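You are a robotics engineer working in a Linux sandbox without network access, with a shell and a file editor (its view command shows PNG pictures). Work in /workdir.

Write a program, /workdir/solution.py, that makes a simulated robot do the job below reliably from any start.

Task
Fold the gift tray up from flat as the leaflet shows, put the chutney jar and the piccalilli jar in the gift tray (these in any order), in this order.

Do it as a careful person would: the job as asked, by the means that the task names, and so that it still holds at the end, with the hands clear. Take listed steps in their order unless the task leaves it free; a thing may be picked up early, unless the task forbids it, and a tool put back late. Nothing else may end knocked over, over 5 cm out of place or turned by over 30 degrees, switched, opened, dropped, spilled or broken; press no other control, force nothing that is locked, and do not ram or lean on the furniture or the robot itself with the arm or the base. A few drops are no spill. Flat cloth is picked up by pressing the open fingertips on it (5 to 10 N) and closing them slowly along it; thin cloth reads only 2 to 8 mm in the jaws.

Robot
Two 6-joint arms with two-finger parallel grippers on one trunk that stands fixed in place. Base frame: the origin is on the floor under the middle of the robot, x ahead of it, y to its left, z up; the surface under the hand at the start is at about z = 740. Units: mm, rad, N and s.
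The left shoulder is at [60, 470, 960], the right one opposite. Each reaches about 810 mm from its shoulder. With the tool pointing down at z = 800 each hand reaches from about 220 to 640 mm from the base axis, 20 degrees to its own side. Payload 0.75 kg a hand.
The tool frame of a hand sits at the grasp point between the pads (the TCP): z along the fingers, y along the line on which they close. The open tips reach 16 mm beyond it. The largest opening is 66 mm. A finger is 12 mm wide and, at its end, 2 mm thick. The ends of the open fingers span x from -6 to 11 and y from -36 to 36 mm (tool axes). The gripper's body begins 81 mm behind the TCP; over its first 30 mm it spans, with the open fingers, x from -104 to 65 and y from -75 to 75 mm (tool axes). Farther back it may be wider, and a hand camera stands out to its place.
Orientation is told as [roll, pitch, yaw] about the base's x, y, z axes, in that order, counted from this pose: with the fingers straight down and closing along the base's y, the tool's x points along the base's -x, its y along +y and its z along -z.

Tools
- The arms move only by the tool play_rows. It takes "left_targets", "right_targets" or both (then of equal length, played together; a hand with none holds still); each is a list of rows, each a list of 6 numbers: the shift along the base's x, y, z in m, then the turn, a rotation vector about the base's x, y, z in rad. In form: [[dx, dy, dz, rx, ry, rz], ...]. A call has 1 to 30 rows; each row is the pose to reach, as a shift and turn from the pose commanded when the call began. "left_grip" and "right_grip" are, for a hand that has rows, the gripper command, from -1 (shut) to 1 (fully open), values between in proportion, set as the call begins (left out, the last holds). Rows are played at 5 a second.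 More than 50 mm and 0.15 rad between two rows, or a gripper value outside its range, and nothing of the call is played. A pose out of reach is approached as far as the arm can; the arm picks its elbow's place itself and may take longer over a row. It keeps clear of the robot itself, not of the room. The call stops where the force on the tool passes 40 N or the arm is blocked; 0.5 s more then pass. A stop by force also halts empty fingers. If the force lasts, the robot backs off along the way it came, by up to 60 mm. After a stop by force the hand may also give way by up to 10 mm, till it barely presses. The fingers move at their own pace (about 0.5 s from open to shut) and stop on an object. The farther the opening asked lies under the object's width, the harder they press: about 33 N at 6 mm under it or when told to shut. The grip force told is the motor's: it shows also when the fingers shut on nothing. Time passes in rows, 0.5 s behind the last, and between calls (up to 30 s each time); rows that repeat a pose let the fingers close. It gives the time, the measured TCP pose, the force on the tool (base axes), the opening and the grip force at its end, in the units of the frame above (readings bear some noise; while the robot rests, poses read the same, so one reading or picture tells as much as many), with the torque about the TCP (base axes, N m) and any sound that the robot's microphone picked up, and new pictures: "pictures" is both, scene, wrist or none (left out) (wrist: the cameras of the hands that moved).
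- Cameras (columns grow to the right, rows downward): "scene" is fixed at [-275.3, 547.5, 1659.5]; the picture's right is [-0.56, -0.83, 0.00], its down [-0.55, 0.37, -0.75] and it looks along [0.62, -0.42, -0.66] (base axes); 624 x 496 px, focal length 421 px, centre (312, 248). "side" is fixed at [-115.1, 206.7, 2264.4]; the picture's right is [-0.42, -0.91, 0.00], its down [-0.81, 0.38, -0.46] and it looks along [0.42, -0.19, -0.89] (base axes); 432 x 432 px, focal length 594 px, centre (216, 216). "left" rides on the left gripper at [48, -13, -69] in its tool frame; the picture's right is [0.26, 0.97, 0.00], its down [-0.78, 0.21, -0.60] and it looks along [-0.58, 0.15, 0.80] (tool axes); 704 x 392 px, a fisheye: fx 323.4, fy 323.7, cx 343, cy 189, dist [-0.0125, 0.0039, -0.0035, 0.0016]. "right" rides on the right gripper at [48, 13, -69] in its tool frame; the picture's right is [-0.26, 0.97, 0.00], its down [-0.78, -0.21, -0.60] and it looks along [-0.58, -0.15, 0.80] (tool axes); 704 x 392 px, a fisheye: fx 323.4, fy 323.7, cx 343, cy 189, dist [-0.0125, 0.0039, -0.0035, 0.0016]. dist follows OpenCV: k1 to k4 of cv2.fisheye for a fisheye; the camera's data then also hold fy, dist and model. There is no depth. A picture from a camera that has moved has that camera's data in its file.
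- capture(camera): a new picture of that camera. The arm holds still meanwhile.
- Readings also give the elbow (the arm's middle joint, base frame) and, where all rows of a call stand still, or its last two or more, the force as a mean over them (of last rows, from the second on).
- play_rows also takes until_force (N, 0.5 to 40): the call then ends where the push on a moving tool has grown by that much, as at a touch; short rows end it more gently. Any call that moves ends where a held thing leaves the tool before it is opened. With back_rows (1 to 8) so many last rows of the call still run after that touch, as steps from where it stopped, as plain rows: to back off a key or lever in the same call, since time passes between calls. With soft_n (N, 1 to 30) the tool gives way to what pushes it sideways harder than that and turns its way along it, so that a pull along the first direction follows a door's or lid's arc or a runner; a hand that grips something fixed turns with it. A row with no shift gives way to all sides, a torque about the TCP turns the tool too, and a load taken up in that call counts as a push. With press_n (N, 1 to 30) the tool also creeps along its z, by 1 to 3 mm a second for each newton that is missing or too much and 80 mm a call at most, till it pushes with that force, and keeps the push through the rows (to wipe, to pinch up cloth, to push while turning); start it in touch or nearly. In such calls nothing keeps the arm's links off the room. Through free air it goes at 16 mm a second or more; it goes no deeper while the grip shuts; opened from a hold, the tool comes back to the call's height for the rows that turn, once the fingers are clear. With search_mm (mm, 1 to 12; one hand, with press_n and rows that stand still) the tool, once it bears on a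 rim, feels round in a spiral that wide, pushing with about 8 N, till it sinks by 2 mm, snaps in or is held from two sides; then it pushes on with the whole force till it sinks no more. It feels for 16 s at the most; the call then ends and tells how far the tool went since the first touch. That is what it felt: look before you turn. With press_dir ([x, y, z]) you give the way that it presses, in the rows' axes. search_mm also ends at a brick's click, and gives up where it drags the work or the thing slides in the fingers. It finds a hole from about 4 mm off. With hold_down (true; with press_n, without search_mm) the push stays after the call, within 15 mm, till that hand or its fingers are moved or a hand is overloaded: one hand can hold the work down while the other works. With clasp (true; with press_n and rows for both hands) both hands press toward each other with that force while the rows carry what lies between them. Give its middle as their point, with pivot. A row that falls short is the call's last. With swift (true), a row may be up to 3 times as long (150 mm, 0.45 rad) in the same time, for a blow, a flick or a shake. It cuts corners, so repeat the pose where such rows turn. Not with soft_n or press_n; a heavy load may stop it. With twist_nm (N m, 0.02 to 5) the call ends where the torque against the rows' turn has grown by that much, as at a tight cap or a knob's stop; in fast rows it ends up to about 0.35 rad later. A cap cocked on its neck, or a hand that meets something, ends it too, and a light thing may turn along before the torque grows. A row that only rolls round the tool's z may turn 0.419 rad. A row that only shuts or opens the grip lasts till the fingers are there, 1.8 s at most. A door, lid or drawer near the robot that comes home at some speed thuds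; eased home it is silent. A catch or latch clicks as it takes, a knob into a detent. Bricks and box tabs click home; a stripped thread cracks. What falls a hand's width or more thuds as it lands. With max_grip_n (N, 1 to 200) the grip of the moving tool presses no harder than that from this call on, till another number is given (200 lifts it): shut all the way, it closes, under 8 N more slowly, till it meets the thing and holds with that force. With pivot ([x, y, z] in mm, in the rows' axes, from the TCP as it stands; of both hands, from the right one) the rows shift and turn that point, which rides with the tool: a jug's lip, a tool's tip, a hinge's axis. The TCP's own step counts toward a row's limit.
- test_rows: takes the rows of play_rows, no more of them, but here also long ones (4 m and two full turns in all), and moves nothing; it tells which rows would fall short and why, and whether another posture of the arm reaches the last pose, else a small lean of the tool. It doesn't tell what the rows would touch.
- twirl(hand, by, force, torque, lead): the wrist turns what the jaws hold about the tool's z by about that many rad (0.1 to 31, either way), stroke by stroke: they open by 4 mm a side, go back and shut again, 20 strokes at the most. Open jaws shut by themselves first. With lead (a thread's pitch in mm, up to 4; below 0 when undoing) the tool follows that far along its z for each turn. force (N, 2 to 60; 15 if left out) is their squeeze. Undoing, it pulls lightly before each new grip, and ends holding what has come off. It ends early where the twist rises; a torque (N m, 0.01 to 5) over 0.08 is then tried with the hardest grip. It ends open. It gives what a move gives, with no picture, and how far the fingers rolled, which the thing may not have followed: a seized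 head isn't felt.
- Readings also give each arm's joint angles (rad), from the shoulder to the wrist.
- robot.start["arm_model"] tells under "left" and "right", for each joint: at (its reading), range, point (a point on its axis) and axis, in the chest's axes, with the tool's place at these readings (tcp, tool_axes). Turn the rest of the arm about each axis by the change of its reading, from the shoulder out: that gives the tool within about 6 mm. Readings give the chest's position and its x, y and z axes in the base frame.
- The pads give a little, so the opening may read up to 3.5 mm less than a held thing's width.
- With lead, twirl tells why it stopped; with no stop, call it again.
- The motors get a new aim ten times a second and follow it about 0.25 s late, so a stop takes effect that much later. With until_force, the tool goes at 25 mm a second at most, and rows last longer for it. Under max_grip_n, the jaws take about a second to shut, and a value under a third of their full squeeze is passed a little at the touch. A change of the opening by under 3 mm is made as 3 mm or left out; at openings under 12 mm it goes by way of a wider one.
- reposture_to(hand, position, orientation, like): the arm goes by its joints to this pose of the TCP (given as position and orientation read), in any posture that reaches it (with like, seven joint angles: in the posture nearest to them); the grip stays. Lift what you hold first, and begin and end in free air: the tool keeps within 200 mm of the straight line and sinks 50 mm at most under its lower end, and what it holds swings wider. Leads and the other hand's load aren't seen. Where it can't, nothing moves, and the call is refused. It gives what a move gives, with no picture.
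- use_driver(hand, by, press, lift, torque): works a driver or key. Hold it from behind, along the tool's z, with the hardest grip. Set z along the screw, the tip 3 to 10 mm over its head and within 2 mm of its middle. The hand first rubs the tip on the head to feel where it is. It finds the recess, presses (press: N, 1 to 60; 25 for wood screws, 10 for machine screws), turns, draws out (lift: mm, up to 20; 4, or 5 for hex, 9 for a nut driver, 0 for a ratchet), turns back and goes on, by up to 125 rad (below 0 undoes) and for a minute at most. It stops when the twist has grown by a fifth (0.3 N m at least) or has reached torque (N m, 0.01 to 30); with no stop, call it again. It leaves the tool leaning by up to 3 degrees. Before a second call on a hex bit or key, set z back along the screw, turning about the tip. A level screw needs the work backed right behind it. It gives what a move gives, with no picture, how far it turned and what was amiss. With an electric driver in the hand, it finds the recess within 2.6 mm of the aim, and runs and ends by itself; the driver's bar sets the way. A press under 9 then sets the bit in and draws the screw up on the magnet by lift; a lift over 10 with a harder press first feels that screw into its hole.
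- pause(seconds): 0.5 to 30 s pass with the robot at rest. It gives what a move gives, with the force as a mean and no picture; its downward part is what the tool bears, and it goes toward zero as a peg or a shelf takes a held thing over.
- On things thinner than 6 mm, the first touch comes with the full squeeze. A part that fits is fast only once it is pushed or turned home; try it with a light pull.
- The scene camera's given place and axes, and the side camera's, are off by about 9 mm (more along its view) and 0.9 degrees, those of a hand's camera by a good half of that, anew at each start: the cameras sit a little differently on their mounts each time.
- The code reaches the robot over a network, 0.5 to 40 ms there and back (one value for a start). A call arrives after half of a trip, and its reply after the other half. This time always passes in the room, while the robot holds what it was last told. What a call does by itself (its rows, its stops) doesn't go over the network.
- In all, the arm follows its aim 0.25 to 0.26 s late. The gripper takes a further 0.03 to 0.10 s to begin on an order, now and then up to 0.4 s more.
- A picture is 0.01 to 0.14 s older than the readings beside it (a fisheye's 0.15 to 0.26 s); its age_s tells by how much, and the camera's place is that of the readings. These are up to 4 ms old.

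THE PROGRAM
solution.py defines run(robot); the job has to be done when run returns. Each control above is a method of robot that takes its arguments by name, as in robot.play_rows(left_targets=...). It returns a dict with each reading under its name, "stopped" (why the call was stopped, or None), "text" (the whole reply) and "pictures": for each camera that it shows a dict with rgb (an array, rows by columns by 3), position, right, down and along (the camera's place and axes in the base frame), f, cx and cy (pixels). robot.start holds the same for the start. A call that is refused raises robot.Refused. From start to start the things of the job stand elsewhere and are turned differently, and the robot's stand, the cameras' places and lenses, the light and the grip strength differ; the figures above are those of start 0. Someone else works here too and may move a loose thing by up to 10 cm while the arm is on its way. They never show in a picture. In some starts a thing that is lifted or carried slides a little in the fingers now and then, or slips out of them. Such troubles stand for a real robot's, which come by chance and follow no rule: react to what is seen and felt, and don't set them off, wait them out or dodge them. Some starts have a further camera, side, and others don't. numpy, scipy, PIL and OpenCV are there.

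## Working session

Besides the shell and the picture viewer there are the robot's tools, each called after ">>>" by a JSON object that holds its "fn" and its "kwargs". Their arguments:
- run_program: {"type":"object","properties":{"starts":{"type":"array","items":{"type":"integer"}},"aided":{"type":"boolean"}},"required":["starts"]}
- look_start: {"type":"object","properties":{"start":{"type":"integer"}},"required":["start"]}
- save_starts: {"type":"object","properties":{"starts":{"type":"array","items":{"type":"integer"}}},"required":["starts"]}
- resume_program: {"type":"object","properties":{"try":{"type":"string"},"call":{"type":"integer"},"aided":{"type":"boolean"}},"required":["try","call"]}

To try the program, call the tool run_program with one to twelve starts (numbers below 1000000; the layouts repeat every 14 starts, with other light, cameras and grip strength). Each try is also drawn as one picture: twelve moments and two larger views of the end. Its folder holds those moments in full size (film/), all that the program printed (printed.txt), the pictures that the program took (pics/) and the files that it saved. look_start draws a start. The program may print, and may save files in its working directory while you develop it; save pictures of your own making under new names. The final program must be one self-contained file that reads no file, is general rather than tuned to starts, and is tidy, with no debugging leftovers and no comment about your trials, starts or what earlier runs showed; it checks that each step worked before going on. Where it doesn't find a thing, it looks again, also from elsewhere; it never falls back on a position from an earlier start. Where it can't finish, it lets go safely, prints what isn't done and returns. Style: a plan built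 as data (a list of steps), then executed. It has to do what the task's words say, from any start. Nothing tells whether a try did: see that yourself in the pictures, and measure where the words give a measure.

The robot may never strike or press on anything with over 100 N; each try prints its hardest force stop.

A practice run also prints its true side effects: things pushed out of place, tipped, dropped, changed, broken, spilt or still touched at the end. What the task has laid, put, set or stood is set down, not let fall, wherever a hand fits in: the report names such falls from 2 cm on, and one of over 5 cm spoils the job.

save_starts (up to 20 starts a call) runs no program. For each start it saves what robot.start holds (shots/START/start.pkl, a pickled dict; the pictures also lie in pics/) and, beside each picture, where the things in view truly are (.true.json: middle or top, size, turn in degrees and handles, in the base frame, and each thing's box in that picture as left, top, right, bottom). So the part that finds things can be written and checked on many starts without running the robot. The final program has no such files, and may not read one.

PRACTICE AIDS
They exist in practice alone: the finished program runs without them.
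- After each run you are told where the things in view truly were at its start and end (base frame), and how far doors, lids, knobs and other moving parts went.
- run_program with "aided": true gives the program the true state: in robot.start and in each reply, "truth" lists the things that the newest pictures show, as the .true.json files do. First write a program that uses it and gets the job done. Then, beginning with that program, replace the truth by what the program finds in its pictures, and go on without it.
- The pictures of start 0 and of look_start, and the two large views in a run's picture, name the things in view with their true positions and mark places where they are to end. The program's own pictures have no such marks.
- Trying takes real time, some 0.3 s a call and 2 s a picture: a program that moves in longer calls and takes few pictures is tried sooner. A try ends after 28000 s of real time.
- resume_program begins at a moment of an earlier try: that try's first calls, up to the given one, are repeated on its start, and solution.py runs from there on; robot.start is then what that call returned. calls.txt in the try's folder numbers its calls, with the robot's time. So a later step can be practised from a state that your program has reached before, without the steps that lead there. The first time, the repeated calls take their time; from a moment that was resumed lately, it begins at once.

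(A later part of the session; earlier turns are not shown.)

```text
truly, parts that move: gift tray left back ear turns from 90 (shut) to 0 (open) degrees: 0 at the start, -22.9 to 158.4 on the way, 89.5 at the end; gift tray right outer wall turns from 90 (shut) to 0 (open) degrees: 0 at the start, -0.1 to 90.6 on the way, 89.5 at the end; gift tray right wall top turns from 90 (shut) to 0 (open) degrees: -0 at the start, -0 to 103.8 on the way, 88.6 at the end; gift tray right inner wall turns from 90 (shut) to 0 (open) degrees: -0 at the start, -0.8 to 107.6 on the way, 91.5 at the end; gift tray back wall turns from 90 (shut) to 0 (open) degrees: -0 at the start, -0 to 147.1 on the way, 89.4 at the end; gift tray right back ear turns from 90 (shut) to 0 (open) degrees: -0 at the start, -22.9 to 158.3 on the way, 89.5 at the end; gift tray left outer wall turns from 90 (shut) to 0 (open) degrees: 0 at the start, -0.2 to 90.6 on the way, 89.5 at the end; gift tray left wall top turns from 90 (shut) to 0 (open) degrees: -0 at the start, -0 to 103.5 on the way, 89 at the end
find the flat tray
find the jars
clear the left jar out of the way
clear the right jar out of the way
turn a long wall to the right hand
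turn a long wall to the right hand
turn a long wall to the right hand
lift the edge of the long wall on the right
lift the edge of the long wall on the right
lift the edge of the long wall on the right
raise the long wall on the right
turn a long wall to the left hand
lift the edge of the long wall on the left
raise the long wall on the left
turn the tray's ends to the hands
lift the edge of the flap on the right
lift the edge of the flap on the left
fold in the ears on the right
fold in the ears on the left
square the long walls
lift the end on the right
lift the end on the left
roll over and lock the end on the right
roll over and lock the end on the left
put the left jar in the tray
put the right jar in the tray
The tray is folded and holds both jars.

start 106: the program ran to its end; ended at 625 s after 271 calls; force stops 0; side effects: none; picture: runs/037_start106/film.png
truly, at the start (base frame, mm): gift tray middle [422.0, -53.0, 741.0], turned -137.0 degrees; chutney jar middle [514.0, 411.0, 762.0], turned -145.0 degrees; gift tray inside top [425.0, -56.0, 742.0], turned -137.0 degrees; piccalilli jar middle [378.0, -318.0, 762.0], turned 91.0 degrees; gift tray right front ear middle [288.0, -67.0, 741.0], turned to -0.0 degrees (shut 90.0, open 0.0); gift tray right wall top middle [319.0, -148.0, 741.0], turned to -0.0 degrees (shut 90.0, open 0.0); gift tray right inner wall middle [299.0, -167.0, 741.0], turned to -0.0 degrees (shut 90.0, open 0.0); gift tray right outer wall middle [340.0, -129.0, 741.0], turned to 0.0 degrees (shut 90.0, open 0.0); gift tray front wall middle [366.0, 7.0, 741.0], turned to -0.0 degrees (shut 90.0, open 0.0); gift tray right back ear middle [397.0, -185.0, 741.0], turned to -0.0 degrees (shut 90.0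, open 0.0); gift tray left front ear middle [446.0, 79.0, 741.0], turned to -0.0 degrees (shut 90.0, open 0.0); gift tray back wall middle [478.0, -113.0, 741.0], turned to -0.0 degrees (shut 90.0, open 0.0); gift tray left outer wall middle [504.0, 23.0, 741.0], turned to 0.0 degrees (shut 90.0, open 0.0); gift tray left wall top middle [525.0, 42.0, 741.0], turned to -0.0 degrees (shut 90.0, open 0.0); gift tray left inner wall middle [545.0, 61.0, 741.0], turned to -0.0 degrees (shut 90.0, open 0.0); gift tray left back ear middle [556.0, -39.0, 741.0], turned to 0.0 degrees (shut 90.0, open 0.0)
truly, at the end (base frame, mm): gift tray middle [376.0, -7.0, 741.0], turned 90.0 degrees; chutney jar middle [375.0, 26.0, 764.0], turned 132.0 degrees; gift tray inside top [372.0, -7.0, 742.0], turned 90.0 degrees; piccalilli jar middle [381.0, -43.0, 764.0], turned 174.0 degrees; gift tray left wall top middle [376.0, -91.0, 793.0], turned to 89.2 degrees (shut 90.0, open 0.0); gift tray right wall top middle [376.0, 77.0, 793.0], turned to 87.4 degrees (shut 90.0, open 0.0); gift tray left outer wall middle [376.0, -93.0, 767.0], turned to 89.5 degrees (shut 90.0, open 0.0); gift tray right outer wall middle [376.0, 79.0, 767.0], turned to 89.5 degrees (shut 90.0, open 0.0); gift tray left inner wall middle [376.0, -88.0, 767.0], turned to 90.8 degrees (shut 90.0, open 0.0); gift tray right inner wall middle [376.0, 74.0, 768.0], turned to 93.0 degrees (shut 90.0, open 0.0); gift tray right back ear middle [344.0, 77.0, 766.0], turned to 89.5 degrees (shut 90.0, open 0.0); gift tray left front ear middle [408.0, -91.0, 766.0], turned to 89.5 degrees (shut 90.0, open 0.0); gift tray left back ear middle [344.0, -91.0, 766.0], turned to 89.5 degrees (shut 90.0, open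 0.0); gift tray right front ear middle [408.0, 77.0, 766.0], turned to 89.5 degrees (shut 90.0, open 0.0); gift tray back wall middle [320.0, -7.0, 767.0], turned to 89.3 degrees (shut 90.0, open 0.0); gift tray front wall middle [432.0, -7.0, 767.0], turned to 89.3 degrees (shut 90.0, open 0.0)
truly, parts that move: gift tray right front ear turns from 90 (shut) to 0 (open) degrees: -0 at the start, -27.7 to 156.8 on the way, 89.5 at the end; gift tray right wall top turns from 90 (shut) to 0 (open) degrees: -0 at the start, -0 to 103.9 on the way, 87.4 at the end; gift tray right inner wall turns from 90 (shut) to 0 (open) degrees: -0 at the start, -0.2 to 105.7 on the way, 93 at the end; gift tray right outer wall turns from 90 (shut) to 0 (open) degrees: 0 at the start, -0.2 to 90.5 on the way, 89.5 at the end; gift tray front wall turns from 90 (shut) to 0 (open) degrees: -0 at the start, -0 to 149.5 on the way, 89.3 at the end; gift tray right back ear turns from 90 (shut) to 0 (open) degrees: -0 at the start, -27.4 to 155.5 on the way, 89.5 at the end; gift tray left front ear turns from 90 (shut) to 0 (open) degrees: -0 at the start, -27.7 to 155.8 on the way, 89.5 at the end; gift tray back wall turns from 90 (shut) to 0 (open) degrees: -0 at the start, -0 to 148.7 on the way, 89.3 at the end
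find the flat tray
find the jars
clear the right jar out of the way
  the fingers shut on nothing
clear the right jar out of the way
turn a long wall to the right hand
lift the edge of the long wall on the right
lift the edge of the long wall on the right
raise the long wall on the right
turn a long wall to the left hand
lift the edge of the long wall on the left
raise the long wall on the left
turn the tray's ends to the hands
lift the edge of the flap on the right
lift the edge of the flap on the left
fold in the ears on the right
fold in the ears on the left
square the long walls
lift the end on the right
lift the end on the left
roll over and lock the end on the right
  stopped in row 3 (right hand): the held thing left the tool; the commanded pose is now the measured one
roll over and lock the end on the right
roll over and lock the end on the left
put the left jar in the tray
put the right jar in the tray
The tray is folded and holds both jars.

start 107: the program ran to its end; ended at 567 s after 237 calls; force stops 1, the hardest at 40 N; side effects: none; picture: runs/037_start107/film.png
truly, at the start (base frame, mm): gift tray middle [444.0, -152.0, 741.0], turned 81.0 degrees; chutney jar middle [536.0, 233.0, 762.0], turned 99.0 degrees; gift tray inside top [440.0, -152.0, 742.0], turned 81.0 degrees; piccalilli jar middle [327.0, -512.0, 762.0], turned -21.0 degrees; gift tray left inner wall middle [419.0, -319.0, 741.0], turned to -0.0 degrees (shut 90.0, open 0.0); gift tray left wall top middle [423.0, -291.0, 741.0], turned to -0.0 degrees (shut 90.0, open 0.0); gift tray left outer wall middle [427.0, -263.0, 741.0], turned to 0.0 degrees (shut 90.0, open 0.0); gift tray left back ear middle [348.0, -247.0, 741.0], turned to 0.0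 degrees (shut 90.0, open 0.0); gift tray right back ear middle [381.0, -34.0, 741.0], turned to -0.0 degrees (shut 90.0, open 0.0); gift tray left front ear middle [507.0, -271.0, 741.0], turned to -0.0 degrees (shut 90.0, open 0.0); gift tray right inner wall middle [470.0, 14.0, 741.0], turned to -0.0 degrees (shut 90.0, open 0.0); gift tray right wall top middle [466.0, -14.0, 741.0], turned to -0.0 degrees (shut 90.0, open 0.0); gift tray right outer wall middle [462.0, -42.0, 741.0], turned to 0.0 degrees (shut 90.0, open 0.0); gift tray back wall middle [363.0, -140.0, 741.0], turned to -0.0 degrees (shut 90.0, open 0.0); gift tray right front ear middle [540.0, -58.0, 741.0], turned to -0.0 degrees (shut 90.0, open 0.0); gift tray front wall middle [526.0, -165.0, 741.0], turned to -0.0 degrees (shut 90.0, open 0.0)
truly, at the end (base frame, mm): gift tray middle [374.0, -1.0, 741.0], turned -91.0 degrees; chutney jar middle [375.0, 32.0, 764.0], turned 36.0 degrees; gift tray inside top [378.0, -1.0, 742.0], turned -91.0 degrees; piccalilli jar middle [375.0, -36.0, 764.0], turned 78.0 degrees; gift tray right wall top middle [373.0, -85.0, 793.0], turned to 88.7 degrees (shut 90.0, open 0.0); gift tray left wall top middle [375.0, 82.0, 793.0], turned to 88.4 degrees (shut 90.0, open 0.0); gift tray right outer wall middle [373.0, -87.0, 767.0], turned to 89.5 degrees (shut 90.0, open 0.0); gift tray right inner wall middle [373.0, -83.0, 767.0], turned to 91.4 degrees (shut 90.0, open 0.0); gift tray right back ear middle [405.0, -85.0, 766.0], turned to 89.5 degrees (shut 90.0, open 0.0); gift tray right front ear middle [342.0, -85.0, 766.0], turned to 89.5 degrees (shut 90.0, open 0.0); gift tray left outer wall middle [375.0, 85.0, 767.0], turned to 89.5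 degrees (shut 90.0, open 0.0); gift tray left inner wall middle [375.0, 80.0, 768.0], turned to 92.0 degrees (shut 90.0, open 0.0); gift tray left front ear middle [343.0, 83.0, 766.0], turned to 89.5 degrees (shut 90.0, open 0.0); gift tray left back ear middle [407.0, 82.0, 766.0], turned to 89.5 degrees (shut 90.0, open 0.0); gift tray back wall middle [431.0, -2.0, 767.0], turned to 89.3 degrees (shut 90.0, open 0.0); gift tray front wall middle [318.0, -1.0, 767.0], turned to 89.3 degrees (shut 90.0, open 0.0)
truly, parts that move: gift tray left inner wall turns from 90 (shut) to 0 (open) degrees: -0 at the start, -0.5 to 107.1 on the way, 92 at the end; gift tray left wall top turns from 90 (shut) to 0 (open) degrees: -0 at the start, -0 to 103.9 on the way, 88.4 at the end; gift tray left outer wall turns from 90 (shut) to 0 (open) degrees: 0 at the start, -0.2 to 90.6 on the way, 89.5 at the end; gift tray left back ear turns from 90 (shut) to 0 (open) degrees: 0 at the start, -27.7 to 159.1 on the way, 89.5 at the end; gift tray right back ear turns from 90 (shut) to 0 (open) degrees: -0 at the start, -27.7 to 159.9 on the way, 89.5 at the end; gift tray left front ear turns from 90 (shut) to 0 (open) degrees: -0 at the start, -30.5 to 160.9 on the way, 89.5 at the end; gift tray right inner wall turns from 90 (shut) to 0 (open) degrees: -0 at the start, -0.5 to 106 on the way, 91.4 at the end; gift tray right wall top turns from 90 (shut) to 0 (open) degrees: -0 at the start, -0 to 103.2 on the way, 88.7 at the end
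find the flat tray
find the jars
turn a long wall to the right hand
turn a long wall to the right hand
lift the edge of the long wall on the right
lift the edge of the long wall on the right
raise the long wall on the right
turn a long wall to the left hand
lift the edge of the long wall on the left
lift the edge of the long wall on the left
  stopped in row 2 (left hand): the force on the tool passed its limit at 40 N (the readings are from after the stop); the commanded pose is now the measured one
raise the long wall on the left
turn the tray's ends to the hands
lift the edge of the flap on the right
lift the edge of the flap on the left
fold in the ears on the right
fold in the ears on the left
square the long walls
lift the end on the right
lift the end on the left
roll over and lock the end on the right
roll over and lock the end on the left
put the left jar in the tray
put the right jar in the tray
The tray is folded and holds both jars.

start 108: the program ran to its end; ended at 610 s after 258 calls; force stops 0; side effects: none; picture: runs/037_start108/film.png
truly, at the start (base frame, mm): gift tray middle [372.0, -108.0, 741.0], turned -106.0 degrees; chutney jar middle [372.0, 233.0, 762.0], turned 124.0 degrees; gift tray inside top [376.0, -109.0, 742.0], turned -106.0 degrees; piccalilli jar middle [422.0, -309.0, 762.0], turned -175.0 degrees; gift tray right outer wall middle [342.0, -216.0, 741.0], turned to 0.0 degrees (shut 90.0, open 0.0); gift tray left front ear middle [324.0, 17.0, 741.0], turned to -0.0 degrees (shut 90.0, open 0.0); gift tray right wall top middle [334.0, -243.0, 741.0], turned to -0.0 degrees (shut 90.0, open 0.0); gift tray left inner wall middle [417.0, 54.0, 741.0], turned to -0.0 degrees (shut 90.0, open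 0.0); gift tray right inner wall middle [326.0, -270.0, 741.0], turned to -0.0 degrees (shut 90.0, open 0.0); gift tray right back ear middle [420.0, -234.0, 741.0], turned to -0.0 degrees (shut 90.0, open 0.0); gift tray left wall top middle [410.0, 27.0, 741.0], turned to -0.0 degrees (shut 90.0, open 0.0); gift tray left outer wall middle [402.0, 0.0, 741.0], turned to 0.0 degrees (shut 90.0, open 0.0); gift tray right front ear middle [265.0, -190.0, 741.0], turned to -0.0 degrees (shut 90.0, open 0.0); gift tray back wall middle [451.0, -131.0, 741.0], turned to -0.0 degrees (shut 90.0, open 0.0); gift tray front wall middle [293.0, -86.0, 741.0], turned to -0.0 degrees (shut 90.0, open 0.0); gift tray left back ear middle [478.0, -26.0, 741.0], turned to 0.0 degrees (shut 90.0, open 0.0)
truly, at the end (base frame, mm): gift tray middle [379.0, 1.0, 741.0], turned 89.0 degrees; chutney jar middle [377.0, 34.0, 764.0], turned 42.0 degrees; gift tray inside top [375.0, 1.0, 742.0], turned 89.0 degrees; piccalilli jar middle [376.0, -31.0, 764.0], turned -94.0 degrees; gift tray right wall top middle [380.0, 85.0, 793.0], turned to 89.6 degrees (shut 90.0, open 0.0); gift tray left wall top middle [377.0, -83.0, 793.0], turned to 88.8 degrees (shut 90.0, open 0.0); gift tray right outer wall middle [380.0, 87.0, 767.0], turned to 89.5 degrees (shut 90.0, open 0.0); gift tray left outer wall middle [377.0, -85.0, 767.0], turned to 89.5 degrees (shut 90.0, open 0.0); gift tray right inner wall middle [380.0, 82.0, 767.0], turned to 90.8 degrees (shut 90.0, open 0.0); gift tray left inner wall middle [377.0, -80.0, 767.0], turned to 91.2 degrees (shut 90.0, open 0.0); gift tray right back ear middle [349.0, 85.0, 765.0], turned to 89.5 degrees (shut 90.0, open 0.0);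 gift tray left back ear middle [346.0, -82.0, 765.0], turned to 89.5 degrees (shut 90.0, open 0.0); gift tray left front ear middle [409.0, -83.0, 766.0], turned to 89.5 degrees (shut 90.0, open 0.0); gift tray right front ear middle [412.0, 84.0, 766.0], turned to 89.5 degrees (shut 90.0, open 0.0); gift tray back wall middle [323.0, 2.0, 767.0], turned to 90.0 degrees (shut 90.0, open 0.0); gift tray front wall middle [435.0, 0.0, 767.0], turned to 89.4 degrees (shut 90.0, open 0.0)
truly, parts that move: gift tray right outer wall turns from 90 (shut) to 0 (open) degrees: 0 at the start, -0.2 to 90.6 on the way, 89.5 at the end; gift tray left front ear turns from 90 (shut) to 0 (open) degrees: -0 at the start, -24.7 to 157.7 on the way, 89.5 at the end; gift tray right wall top turns from 90 (shut) to 0 (open) degrees: -0 at the start, -0 to 101.9 on the way, 89.6 at the end; gift tray left inner wall turns from 90 (shut) to 0 (open) degrees: -0 at the start, -0.9 to 107 on the way, 91.2 at the end; gift tray right inner wall turns from 90 (shut) to 0 (open) degrees: -0 at the start, -0.4 to 106.4 on the way, 90.8 at the end; gift tray right back ear turns from 90 (shut) to 0 (open) degrees: -0 at the start, -32.2 to 161.2 on the way, 89.5 at the end; gift tray left wall top turns from 90 (shut) to 0 (open) degrees: -0 at the start, -0 to 103.3 on the way, 88.8 at the end; gift tray left outer wall turns from 90 (shut) to 0 (open) degrees: 0 at the start, -0.2 to 90.6 on the way, 89.5 at the end
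find the flat tray
find the jars
clear the left jar out of the way
clear the right jar out of the way
turn a long wall to the right hand
turn a long wall to the right hand
lift the edge of the long wall on the right
lift the edge of the long wall on the right
raise the long wall on the right
turn a long wall to the left hand
lift the edge of the long wall on the left
lift the edge of the long wall on the left
raise the long wall on the left
turn the tray's ends to the hands
lift the edge of the flap on the right
lift the edge of the flap on the left
fold in the ears on the right
fold in the ears on the left
square the long walls
lift the end on the right
lift the end on the left
roll over and lock the end on the right
roll over and lock the end on the left
put the left jar in the tray
put the right jar in the tray
The tray is folded and holds both jars.

start 109: the program ran to its end; ended at 660 s after 277 calls; force stops 0; side effects: none; picture: runs/037_start109/film.png
truly, at the start (base frame, mm): gift tray middle [401.0, -32.0, 741.0], turned 16.0 degrees; chutney jar middle [456.0, 213.0, 762.0], turned 161.0 degrees; gift tray inside top [400.0, -28.0, 742.0], turned 16.0 degrees; piccalilli jar middle [236.0, -280.0, 762.0], turned -87.0 degrees; gift tray back wall middle [379.0, 47.0, 741.0], turned to -0.0 degrees (shut 90.0, open 0.0); gift tray right back ear middle [483.0, 76.0, 741.0], turned to -0.0 degrees (shut 90.0, open 0.0); gift tray left back ear middle [276.0, 16.0, 741.0], turned to 0.0 degrees (shut 90.0, open 0.0); gift tray left front ear middle [320.0, -139.0, 741.0], turned to -0.0 degrees (shut 90.0, open 0.0); gift tray right outer wall middle [509.0, -1.0, 741.0], turned to 0.0 degrees (shut 90.0, open 0.0);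 gift tray front wall middle [424.0, -111.0, 741.0], turned to -0.0 degrees (shut 90.0, open 0.0); gift tray right wall top middle [536.0, 7.0, 741.0], turned to -0.0 degrees (shut 90.0, open 0.0); gift tray right inner wall middle [563.0, 15.0, 741.0], turned to -0.0 degrees (shut 90.0, open 0.0); gift tray left outer wall middle [294.0, -63.0, 741.0], turned to 0.0 degrees (shut 90.0, open 0.0); gift tray left wall top middle [267.0, -71.0, 741.0], turned to -0.0 degrees (shut 90.0, open 0.0); gift tray left inner wall middle [240.0, -78.0, 741.0], turned to -0.0 degrees (shut 90.0, open 0.0); gift tray right front ear middle [527.0, -79.0, 741.0], turned to -0.0 degrees (shut 90.0, open 0.0)
truly, at the end (base frame, mm): gift tray middle [378.0, 0.0, 741.0], turned -91.0 degrees; chutney jar middle [378.0, 35.0, 764.0], turned 79.0 degrees; gift tray inside top [382.0, 0.0, 742.0], turned -91.0 degrees; piccalilli jar middle [376.0, -33.0, 764.0], turned -33.0 degrees; gift tray right wall top middle [376.0, -83.0, 793.0], turned to 88.4 degrees (shut 90.0, open 0.0); gift tray left wall top middle [380.0, 84.0, 793.0], turned to 88.7 degrees (shut 90.0, open 0.0); gift tray right outer wall middle [376.0, -86.0, 767.0], turned to 89.5 degrees (shut 90.0, open 0.0); gift tray left outer wall middle [380.0, 86.0, 767.0], turned to 89.5 degrees (shut 90.0, open 0.0); gift tray right inner wall middle [376.0, -81.0, 768.0], turned to 91.7 degrees (shut 90.0, open 0.0); gift tray left inner wall middle [380.0, 82.0, 767.0], turned to 91.8 degrees (shut 90.0, open 0.0); gift tray left front ear middle [348.0, 85.0, 766.0], turned to 89.5 degrees (shut 90.0, open 0.0); gift tray right back ear middle [408.0, -84.0, 765.0], turned to 89.5 degrees (shut 90.0, open 0.0);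 gift tray right front ear middle [344.0, -83.0, 766.0], turned to 89.5 degrees (shut 90.0, open 0.0); gift tray left back ear middle [411.0, 83.0, 765.0], turned to 89.5 degrees (shut 90.0, open 0.0); gift tray front wall middle [322.0, 2.0, 767.0], turned to 89.3 degrees (shut 90.0, open 0.0); gift tray back wall middle [434.0, -1.0, 767.0], turned to 89.7 degrees (shut 90.0, open 0.0)
truly, parts that move: gift tray back wall turns from 90 (shut) to 0 (open) degrees: -0 at the start, -0.1 to 149.9 on the way, 89.7 at the end; gift tray right back ear turns from 90 (shut) to 0 (open) degrees: -0 at the start, -27.7 to 157.2 on the way, 89.5 at the end; gift tray left back ear turns from 90 (shut) to 0 (open) degrees: 0 at the start, -27.7 to 159.7 on the way, 89.5 at the end; gift tray left front ear turns from 90 (shut) to 0 (open) degrees: -0 at the start, -21.5 to 158.3 on the way, 89.5 at the end; gift tray right outer wall turns from 90 (shut) to 0 (open) degrees: 0 at the start, -0.2 to 90.6 on the way, 89.5 at the end; gift tray front wall turns from 90 (shut) to 0 (open) degrees: -0 at the start, -0.1 to 146.6 on the way, 89.3 at the end; gift tray right wall top turns from 90 (shut) to 0 (open) degrees: -0 at the start, -0.1 to 103.4 on the way, 88.4 at the end; gift tray right inner wall turns from 90 (shut) to 0 (open) degrees: -0 at the start, -0 to 107 on the way, 91.7 at the end
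find the flat tray
find the jars
clear the left jar out of the way
turn a long wall to the right hand
lift the edge of the long wall on the right
lift the edge of the long wall on the right
raise the long wall on the right
turn a long wall to the left hand
lift the edge of the long wall on the left
lift the edge of the long wall on the left
lift the edge of the long wall on the left
lift the edge of the long wall on the left
lift the edge of the long wall on the left
raise the long wall on the left
turn the tray's ends to the hands
lift the edge of the flap on the right
lift the edge of the flap on the left
fold in the ears on the right
fold in the ears on the left
square the long walls
lift the end on the right
lift the end on the left
roll over and lock the end on the right
roll over and lock the end on the left
put the left jar in the tray
put the right jar in the tray
  the fingers shut on nothing
put the right jar in the tray
The tray is folded and holds both jars.

start 111: the program ran to its end; ended at 617 s after 266 calls; force stops 1, the hardest at 40 N; side effects: none; picture: runs/037_start111/film.png
truly, at the start (base frame, mm): gift tray middle [499.0, 17.0, 741.0], turned -71.0 degrees; chutney jar middle [514.0, 251.0, 762.0], turned -79.0 degrees; gift tray inside top [503.0, 18.0, 742.0], turned -71.0 degrees; piccalilli jar middle [313.0, -286.0, 762.0], turned -16.0 degrees; gift tray right front ear middle [458.0, -111.0, 741.0], turned to -0.0 degrees (shut 90.0, open 0.0); gift tray front wall middle [421.0, -9.0, 741.0], turned to -0.0 degrees (shut 90.0, open 0.0); gift tray right wall top middle [544.0, -116.0, 741.0], turned to -0.0 degrees (shut 90.0, open 0.0); gift tray right outer wall middle [535.0, -89.0, 741.0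], turned to 0.0 degrees (shut 90.0, open 0.0); gift tray right inner wall middle [553.0, -142.0, 741.0], turned to -0.0 degrees (shut 90.0, open 0.0); gift tray right back ear middle [610.0, -59.0, 741.0], turned to -0.0 degrees (shut 90.0, open 0.0); gift tray left front ear middle [388.0, 94.0, 741.0], turned to -0.0 degrees (shut 90.0, open 0.0); gift tray back wall middle [577.0, 43.0, 741.0], turned to -0.0 degrees (shut 90.0, open 0.0); gift tray left outer wall middle [463.0, 123.0, 741.0], turned to 0.0 degrees (shut 90.0, open 0.0); gift tray left wall top middle [454.0, 150.0, 741.0], turned to -0.0 degrees (shut 90.0, open 0.0); gift tray left inner wall middle [445.0, 176.0, 741.0], turned to -0.0 degrees (shut 90.0, open 0.0); gift tray left back ear middle [541.0, 145.0, 741.0], turned to 0.0 degrees (shut 90.0, open 0.0)
truly, at the end (base frame, mm): gift tray middle [369.0, -8.0, 741.0], turned 84.0 degrees; chutney jar middle [506.0, 423.0, 762.0], turned -78.0 degrees; gift tray inside top [365.0, -8.0, 742.0], turned 84.0 degrees; piccalilli jar middle [313.0, -286.0, 762.0], turned -16.0 degrees; gift tray right inner wall middle [386.0, 146.0, 784.0], turned to 18.6 degrees (shut 90.0, open 0.0); gift tray left wall top middle [359.0, -91.0, 793.0], turned to 81.6 degrees (shut 90.0, open 0.0); gift tray right wall top middle [384.0, 126.0, 764.0], turned to 1.1 degrees (shut 90.0, open 0.0); gift tray left outer wall middle [359.0, -94.0, 767.0], turned to 89.5 degrees (shut 90.0, open 0.0); gift tray left front ear middle [391.0, -95.0, 766.0], turned to 89.5 degrees (shut 90.0, open 0.0); gift tray left inner wall middle [360.0, -89.0, 768.0], turned to 97.5 degrees (shut 90.0, open 0.0); gift tray left back ear middle [327.0, -88.0, 766.0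], turned to 89.5 degrees (shut 90.0, open 0.0); gift tray right outer wall middle [381.0, 101.0, 752.0], turned to 25.4 degrees (shut 90.0, open 0.0); gift tray right back ear middle [345.0, 76.0, 766.0], turned to 96.5 degrees (shut 90.0, open 0.0); gift tray right front ear middle [409.0, 70.0, 766.0], turned to 93.0 degrees (shut 90.0, open 0.0); gift tray front wall middle [425.0, -14.0, 767.0], turned to 89.4 degrees (shut 90.0, open 0.0); gift tray back wall middle [312.0, -2.0, 767.0], turned to 87.7 degrees (shut 90.0, open 0.0)
truly, parts that move: gift tray right front ear turns from 90 (shut) to 0 (open) degrees: -0 at the start, -32.9 to 157.2 on the way, 93 at the end; gift tray front wall turns from 90 (shut) to 0 (open) degrees: -0 at the start, -0 to 151 on the way, 89.4 at the end; gift tray right wall top turns from 90 (shut) to 0 (open) degrees: -0 at the start, -0 to 8.3 on the way, 1.1 at the end; gift tray right outer wall turns from 90 (shut) to 0 (open) degrees: 0 at the start, -0.2 to 60.4 on the way, 25.4 at the end; gift tray right inner wall turns from 90 (shut) to 0 (open) degrees: -0 at the start, -0.6 to 44.5 on the way, 18.6 at the end; gift tray right back ear turns from 90 (shut) to 0 (open) degrees: -0 at the start, -22.1 to 162.7 on the way, 96.5 at the end; gift tray left front ear turns from 90 (shut) to 0 (open) degrees: -0 at the start, -32.9 to 156.8 on the way, 89.5 at the end; gift tray back wall turns from 90 (shut) to 0 (open) degrees: -0 at the start, -0 to 146.8 on the way, 87.7 at the end
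find the flat tray
find the jars
clear the left jar out of the way
turn a long wall to the right hand
turn a long wall to the right hand
  stopped in row 5 (left hand): the force on the tool passed its limit at 40 N (the readings are from after the stop); the commanded pose is now the measured one
turn a long wall to the right hand
lift the edge of the long wall on the right
lift the edge of the long wall on the right
raise the long wall on the right
turn a long wall to the left hand
lift the edge of the long wall on the left
lift the edge of the long wall on the left
raise the long wall on the left
turn the tray's ends to the hands
lift the edge of the flap on the right
lift the edge of the flap on the left
fold in the ears on the right
fold in the ears on the left
square the long walls
lift the end on the right
lift the end on the left
roll over and lock the end on the right
roll over and lock the end on the right
roll over and lock the end on the right
Not done: roll over and lock the end on the right; roll over and lock the end on the left; put the left jar in the tray; put the right jar in the tray

start 112: the program ran to its end; ended at 614 s after 251 calls; force stops 0; side effects: none; picture: runs/037_start112/film.png
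truly, at the start (base frame, mm): gift tray middle [451.0, -65.0, 741.0], turned 98.0 degrees; chutney jar middle [680.0, 243.0, 762.0], turned 179.0 degrees; gift tray inside top [447.0, -65.0, 742.0], turned 98.0 degrees; piccalilli jar middle [333.0, -403.0, 762.0], turned -117.0 degrees; gift tray left inner wall middle [473.0, -232.0, 741.0], turned to -0.0 degrees (shut 90.0, open 0.0); gift tray left wall top middle [469.0, -204.0, 741.0], turned to -0.0 degrees (shut 90.0, open 0.0); gift tray left back ear middle [385.0, -182.0, 741.0], turned to 0.0 degrees (shut 90.0, open 0.0); gift tray left outer wall middle [466.0, -176.0, 741.0], turned to 0.0 degrees (shut 90.0, open 0.0); gift tray left front ear middle [545.0, -161.0, 741.0], turned to -0.0 degrees (shut 90.0, open 0.0); gift tray back wall middle [370.0, -76.0, 741.0], turned to -0.0 degrees (shut 90.0, open 0.0); gift tray front wall middle [532.0, -54.0, 741.0], turned to -0.0 degrees (shut 90.0, open 0.0); gift tray right back ear middle [357.0, 32.0, 741.0], turned to -0.0 degrees (shut 90.0, open 0.0); gift tray right outer wall middle [436.0, 46.0, 741.0], turned to 0.0 degrees (shut 90.0, open 0.0); gift tray right front ear middle [517.0, 53.0, 741.0], turned to -0.0 degrees (shut 90.0, open 0.0); leaflet middle [772.0, -96.0, 873.0], turned -76.0 degrees; gift tray right wall top middle [433.0, 74.0, 741.0], turned to -0.0 degrees (shut 90.0, open 0.0)
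truly, at the end (base frame, mm): gift tray middle [380.0, -5.0, 741.0], turned -89.0 degrees; chutney jar middle [376.0, 30.0, 764.0], turned 96.0 degrees; gift tray inside top [384.0, -5.0, 742.0], turned -89.0 degrees; piccalilli jar middle [382.0, -42.0, 764.0], turned -41.0 degrees; gift tray right wall top middle [382.0, -89.0, 793.0], turned to 89.5 degrees (shut 90.0, open 0.0); gift tray left wall top middle [379.0, 78.0, 793.0], turned to 88.1 degrees (shut 90.0, open 0.0); gift tray right outer wall middle [382.0, -92.0, 767.0], turned to 89.5 degrees (shut 90.0, open 0.0); gift tray right inner wall middle [382.0, -86.0, 767.0], turned to 89.7 degrees (shut 90.0, open 0.0); gift tray right front ear middle [350.0, -90.0, 766.0], turned to 89.5 degrees (shut 90.0, open 0.0); gift tray right back ear middle [413.0, -88.0, 765.0], turned to 89.5 degrees (shut 90.0, open 0.0); gift tray left outer wall middle [379.0, 81.0, 767.0], turned to 89.5 degrees (shut 90.0, open 0.0); gift tray left inner wall middle [379.0, 76.0, 768.0], turned to 92.3 degrees (shut 90.0, open 0.0); gift tray left front ear middle [347.0, 77.0, 766.0], turned to 89.5 degrees (shut 90.0, open 0.0); gift tray left back ear middle [410.0, 79.0, 765.0], turned to 89.5 degrees (shut 90.0, open 0.0); gift tray front wall middle [324.0, -7.0, 767.0], turned to 89.2 degrees (shut 90.0, open 0.0); gift tray back wall middle [436.0, -4.0, 767.0], turned to 90.6 degrees (shut 90.0, open 0.0)
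truly, parts that move: gift tray left inner wall turns from 90 (shut) to 0 (open) degrees: -0 at the start, -0 to 105.7 on the way, 92.3 at the end; gift tray left wall top turns from 90 (shut) to 0 (open) degrees: -0 at the start, -0 to 103.2 on the way, 88.1 at the end; gift tray left back ear turns from 90 (shut) to 0 (open) degrees: 0 at the start, -33 to 157 on the way, 89.5 at the end; gift tray left outer wall turns from 90 (shut) to 0 (open) degrees: 0 at the start, -0.2 to 90.6 on the way, 89.5 at the end; gift tray left front ear turns from 90 (shut) to 0 (open) degrees: -0 at the start, -27.7 to 158.3 on the way, 89.5 at the end; gift tray back wall turns from 90 (shut) to 0 (open) degrees: -0 at the start, -0.1 to 151 on the way, 90.6 at the end; gift tray front wall turns from 90 (shut) to 0 (open) degrees: -0 at the start, -0 to 149.1 on the way, 89.2 at the end; gift tray right back ear turns from 90 (shut) to 0 (open) degrees: -0 at the start, -33 to 154.8 on the way, 89.5 at the end
find the flat tray
find the jars
clear the left jar out of the way
clear the left jar out of the way
turn a long wall to the right hand
turn a long wall to the right hand
lift the edge of the long wall on the right
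lift the edge of the long wall on the right
raise the long wall on the right
turn a long wall to the left hand
lift the edge of the long wall on the left
raise the long wall on the left
turn the tray's ends to the hands
lift the edge of the flap on the right
lift the edge of the flap on the left
lift the edge of the flap on the left
fold in the ears on the right
fold in the ears on the left
square the long walls
lift the end on the right
lift the end on the left
roll over and lock the end on the right
roll over and lock the end on the left
put the left jar in the tray
put the right jar in the tray
The tray is folded and holds both jars.

start 113: the program ran to its end; ended at 608 s after 257 calls; force stops 0; side effects: none; picture: runs/037_start113/film.png
truly, at the start (base frame, mm): gift tray middle [417.0, 4.0, 741.0], turned -123.0 degrees; chutney jar middle [358.0, 240.0, 762.0], turned -173.0 degrees; gift tray inside top [421.0, 2.0, 742.0], turned -123.0 degrees; piccalilli jar middle [450.0, -316.0, 762.0], turned 27.0 degrees; gift tray left front ear middle [409.0, 138.0, 741.0], turned to -0.0 degrees (shut 90.0, open 0.0); gift tray front wall middle [348.0, 49.0, 741.0], turned to -0.0 degrees (shut 90.0, open 0.0); gift tray right inner wall middle [326.0, -137.0, 741.0], turned to -0.0 degrees (shut 90.0, open 0.0); gift tray right wall top middle [341.0, -114.0, 741.0], turned to -0.0 degrees (shut 90.0, open 0.0); gift tray right back ear middle [426.0, -130.0, 741.0], turned to -0.0 degrees (shut 90.0, open 0.0); gift tray right outer wall middle [356.0, -90.0, 741.0], turned to 0.0 degrees (shut 90.0, open 0.0); gift tray left outer wall middle [478.0, 98.0, 741.0], turned to 0.0 degrees (shut 90.0, open 0.0); gift tray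 left wall top middle [494.0, 121.0, 741.0], turned to -0.0 degrees (shut 90.0, open 0.0); gift tray left inner wall middle [509.0, 145.0, 741.0], turned to -0.0 degrees (shut 90.0, open 0.0); gift tray right front ear middle [291.0, -43.0, 741.0], turned to -0.0 degrees (shut 90.0, open 0.0); gift tray back wall middle [486.0, -41.0, 741.0], turned to -0.0 degrees (shut 90.0, open 0.0); gift tray left back ear middle [544.0, 50.0, 741.0], turned to 0.0 degrees (shut 90.0, open 0.0)
truly, at the end (base frame, mm): gift tray middle [386.0, -3.0, 741.0], turned 90.0 degrees; chutney jar middle [383.0, 34.0, 764.0], turned 100.0 degrees; gift tray inside top [382.0, -3.0, 742.0], turned 90.0 degrees; piccalilli jar middle [383.0, -40.0, 764.0], turned 110.0 degrees; gift tray left wall top middle [386.0, -87.0, 793.0], turned to 89.0 degrees (shut 90.0, open 0.0); gift tray right wall top middle [387.0, 80.0, 793.0], turned to 89.3 degrees (shut 90.0, open 0.0); gift tray left outer wall middle [386.0, -89.0, 767.0], turned to 89.5 degrees (shut 90.0, open 0.0); gift tray left inner wall middle [386.0, -85.0, 767.0], turned to 91.1 degrees (shut 90.0, open 0.0); gift tray right outer wall middle [387.0, 83.0, 767.0], turned to 89.5 degrees (shut 90.0, open 0.0); gift tray left back ear middle [354.0, -87.0, 766.0], turned to 89.5 degrees (shut 90.0, open 0.0); gift tray left front ear middle [418.0, -87.0, 766.0], turned to 89.5 degrees (shut 90.0, open 0.0); gift tray right inner wall middle [387.0, 78.0, 767.0], turned to 91.1 degrees (shut 90.0, open 0.0); gift tray right back ear middle [355.0, 80.0, 766.0], turned to 89.5 degrees (shut 90.0, open 0.0); gift tray right front ear middle [418.0, 80.0, 766.0], turned to 89.5 degrees (shut 90.0, open 0.0); gift tray back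 wall middle [330.0, -3.0, 767.0], turned to 89.2 degrees (shut 90.0, open 0.0); gift tray front wall middle [443.0, -3.0, 767.0], turned to 89.4 degrees (shut 90.0, open 0.0)
truly, parts that move: gift tray left front ear turns from 90 (shut) to 0 (open) degrees: -0 at the start, -24 to 156.3 on the way, 89.5 at the end; gift tray front wall turns from 90 (shut) to 0 (open) degrees: -0 at the start, -0.1 to 147.5 on the way, 89.4 at the end; gift tray right inner wall turns from 90 (shut) to 0 (open) degrees: -0 at the start, -0.3 to 107.2 on the way, 91.1 at the end; gift tray right wall top turns from 90 (shut) to 0 (open) degrees: -0 at the start, -0 to 102.5 on the way, 89.3 at the end; gift tray right back ear turns from 90 (shut) to 0 (open) degrees: -0 at the start, -27.7 to 158.5 on the way, 89.5 at the end; gift tray right outer wall turns from 90 (shut) to 0 (open) degrees: 0 at the start, -0.2 to 90.6 on the way, 89.5 at the end; gift tray left outer wall turns from 90 (shut) to 0 (open) degrees: 0 at the start, -0.2 to 90.6 on the way, 89.5 at the end; gift tray left wall top turns from 90 (shut) to 0 (open) degrees: -0 at the start, -0 to 103.8 on the way, 89 at the end
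find the flat tray
find the jars
clear the left jar out of the way
clear the right jar out of the way
turn a long wall to the right hand
turn a long wall to the right hand
lift the edge of the long wall on the right
raise the long wall on the right
turn a long wall to the left hand
lift the edge of the long wall on the left
raise the long wall on the left
turn the tray's ends to the hands
lift the edge of the flap on the right
lift the edge of the flap on the left
fold in the ears on the right
fold in the ears on the left
square the long walls
lift the end on the right
lift the end on the left
roll over and lock the end on the right
roll over and lock the end on the left
put the left jar in the tray
  the fingers shut on nothing
put the left jar in the tray
put the right jar in the tray
The tray is folded and holds both jars.
```

```bash
cd /workdir
ls runs/037_start111 runs/037_start111/film; ls runs/037_start111/pics | tail -12; tail -75 runs/037_start111/calls.txt | cut -c1-170 | head -30
```

```text
runs/037_start111:
calls.txt
film
film.png
pics
printed.txt
solution.py

runs/037_start111/film:
00_0s.png
01_30s.png
02_56s.png
03_83s.png
04_106s.png
05_134s.png
06_201s.png
07_270s.png
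08_335s.png
09_420s.png
10_519s.png
11_617s.png
257_right.json
257_right.png
281_left.json
281_left.png
281_right.json
281_right.png
286_right.json
286_right.png
310_left.json
310_left.png
310_right.json
310_right.png
192 497.9 s play_rows
193 498.8 s play_rows
194 500.0 s play_rows
195 501.1 s play_rows
196 502.1 s play_rows
197 503.0 s play_rows
198 505.1 s play_rows
199 506.7 s play_rows
200 508.4 s play_rows
201 509.6 s play_rows
202 511.1 s play_rows
203 512.7 s play_rows
204 514.5 s play_rows
205 515.8 s play_rows
206 517.4 s play_rows
207 518.9 s play_rows
208 520.7 s play_rows
209 522.0 s play_rows
210 523.0 s play_rows
211 525.1 s play_rows
212 528.1 s play_rows
213 531.9 s play_rows
214 533.0 s play_rows
215 535.2 s play_rows
216 535.2 s capture
217 537.9 s play_rows
218 542.0 s play_rows
219 543.0 s play_rows
220 543.9 s play_rows
221 545.1 s play_rows
```

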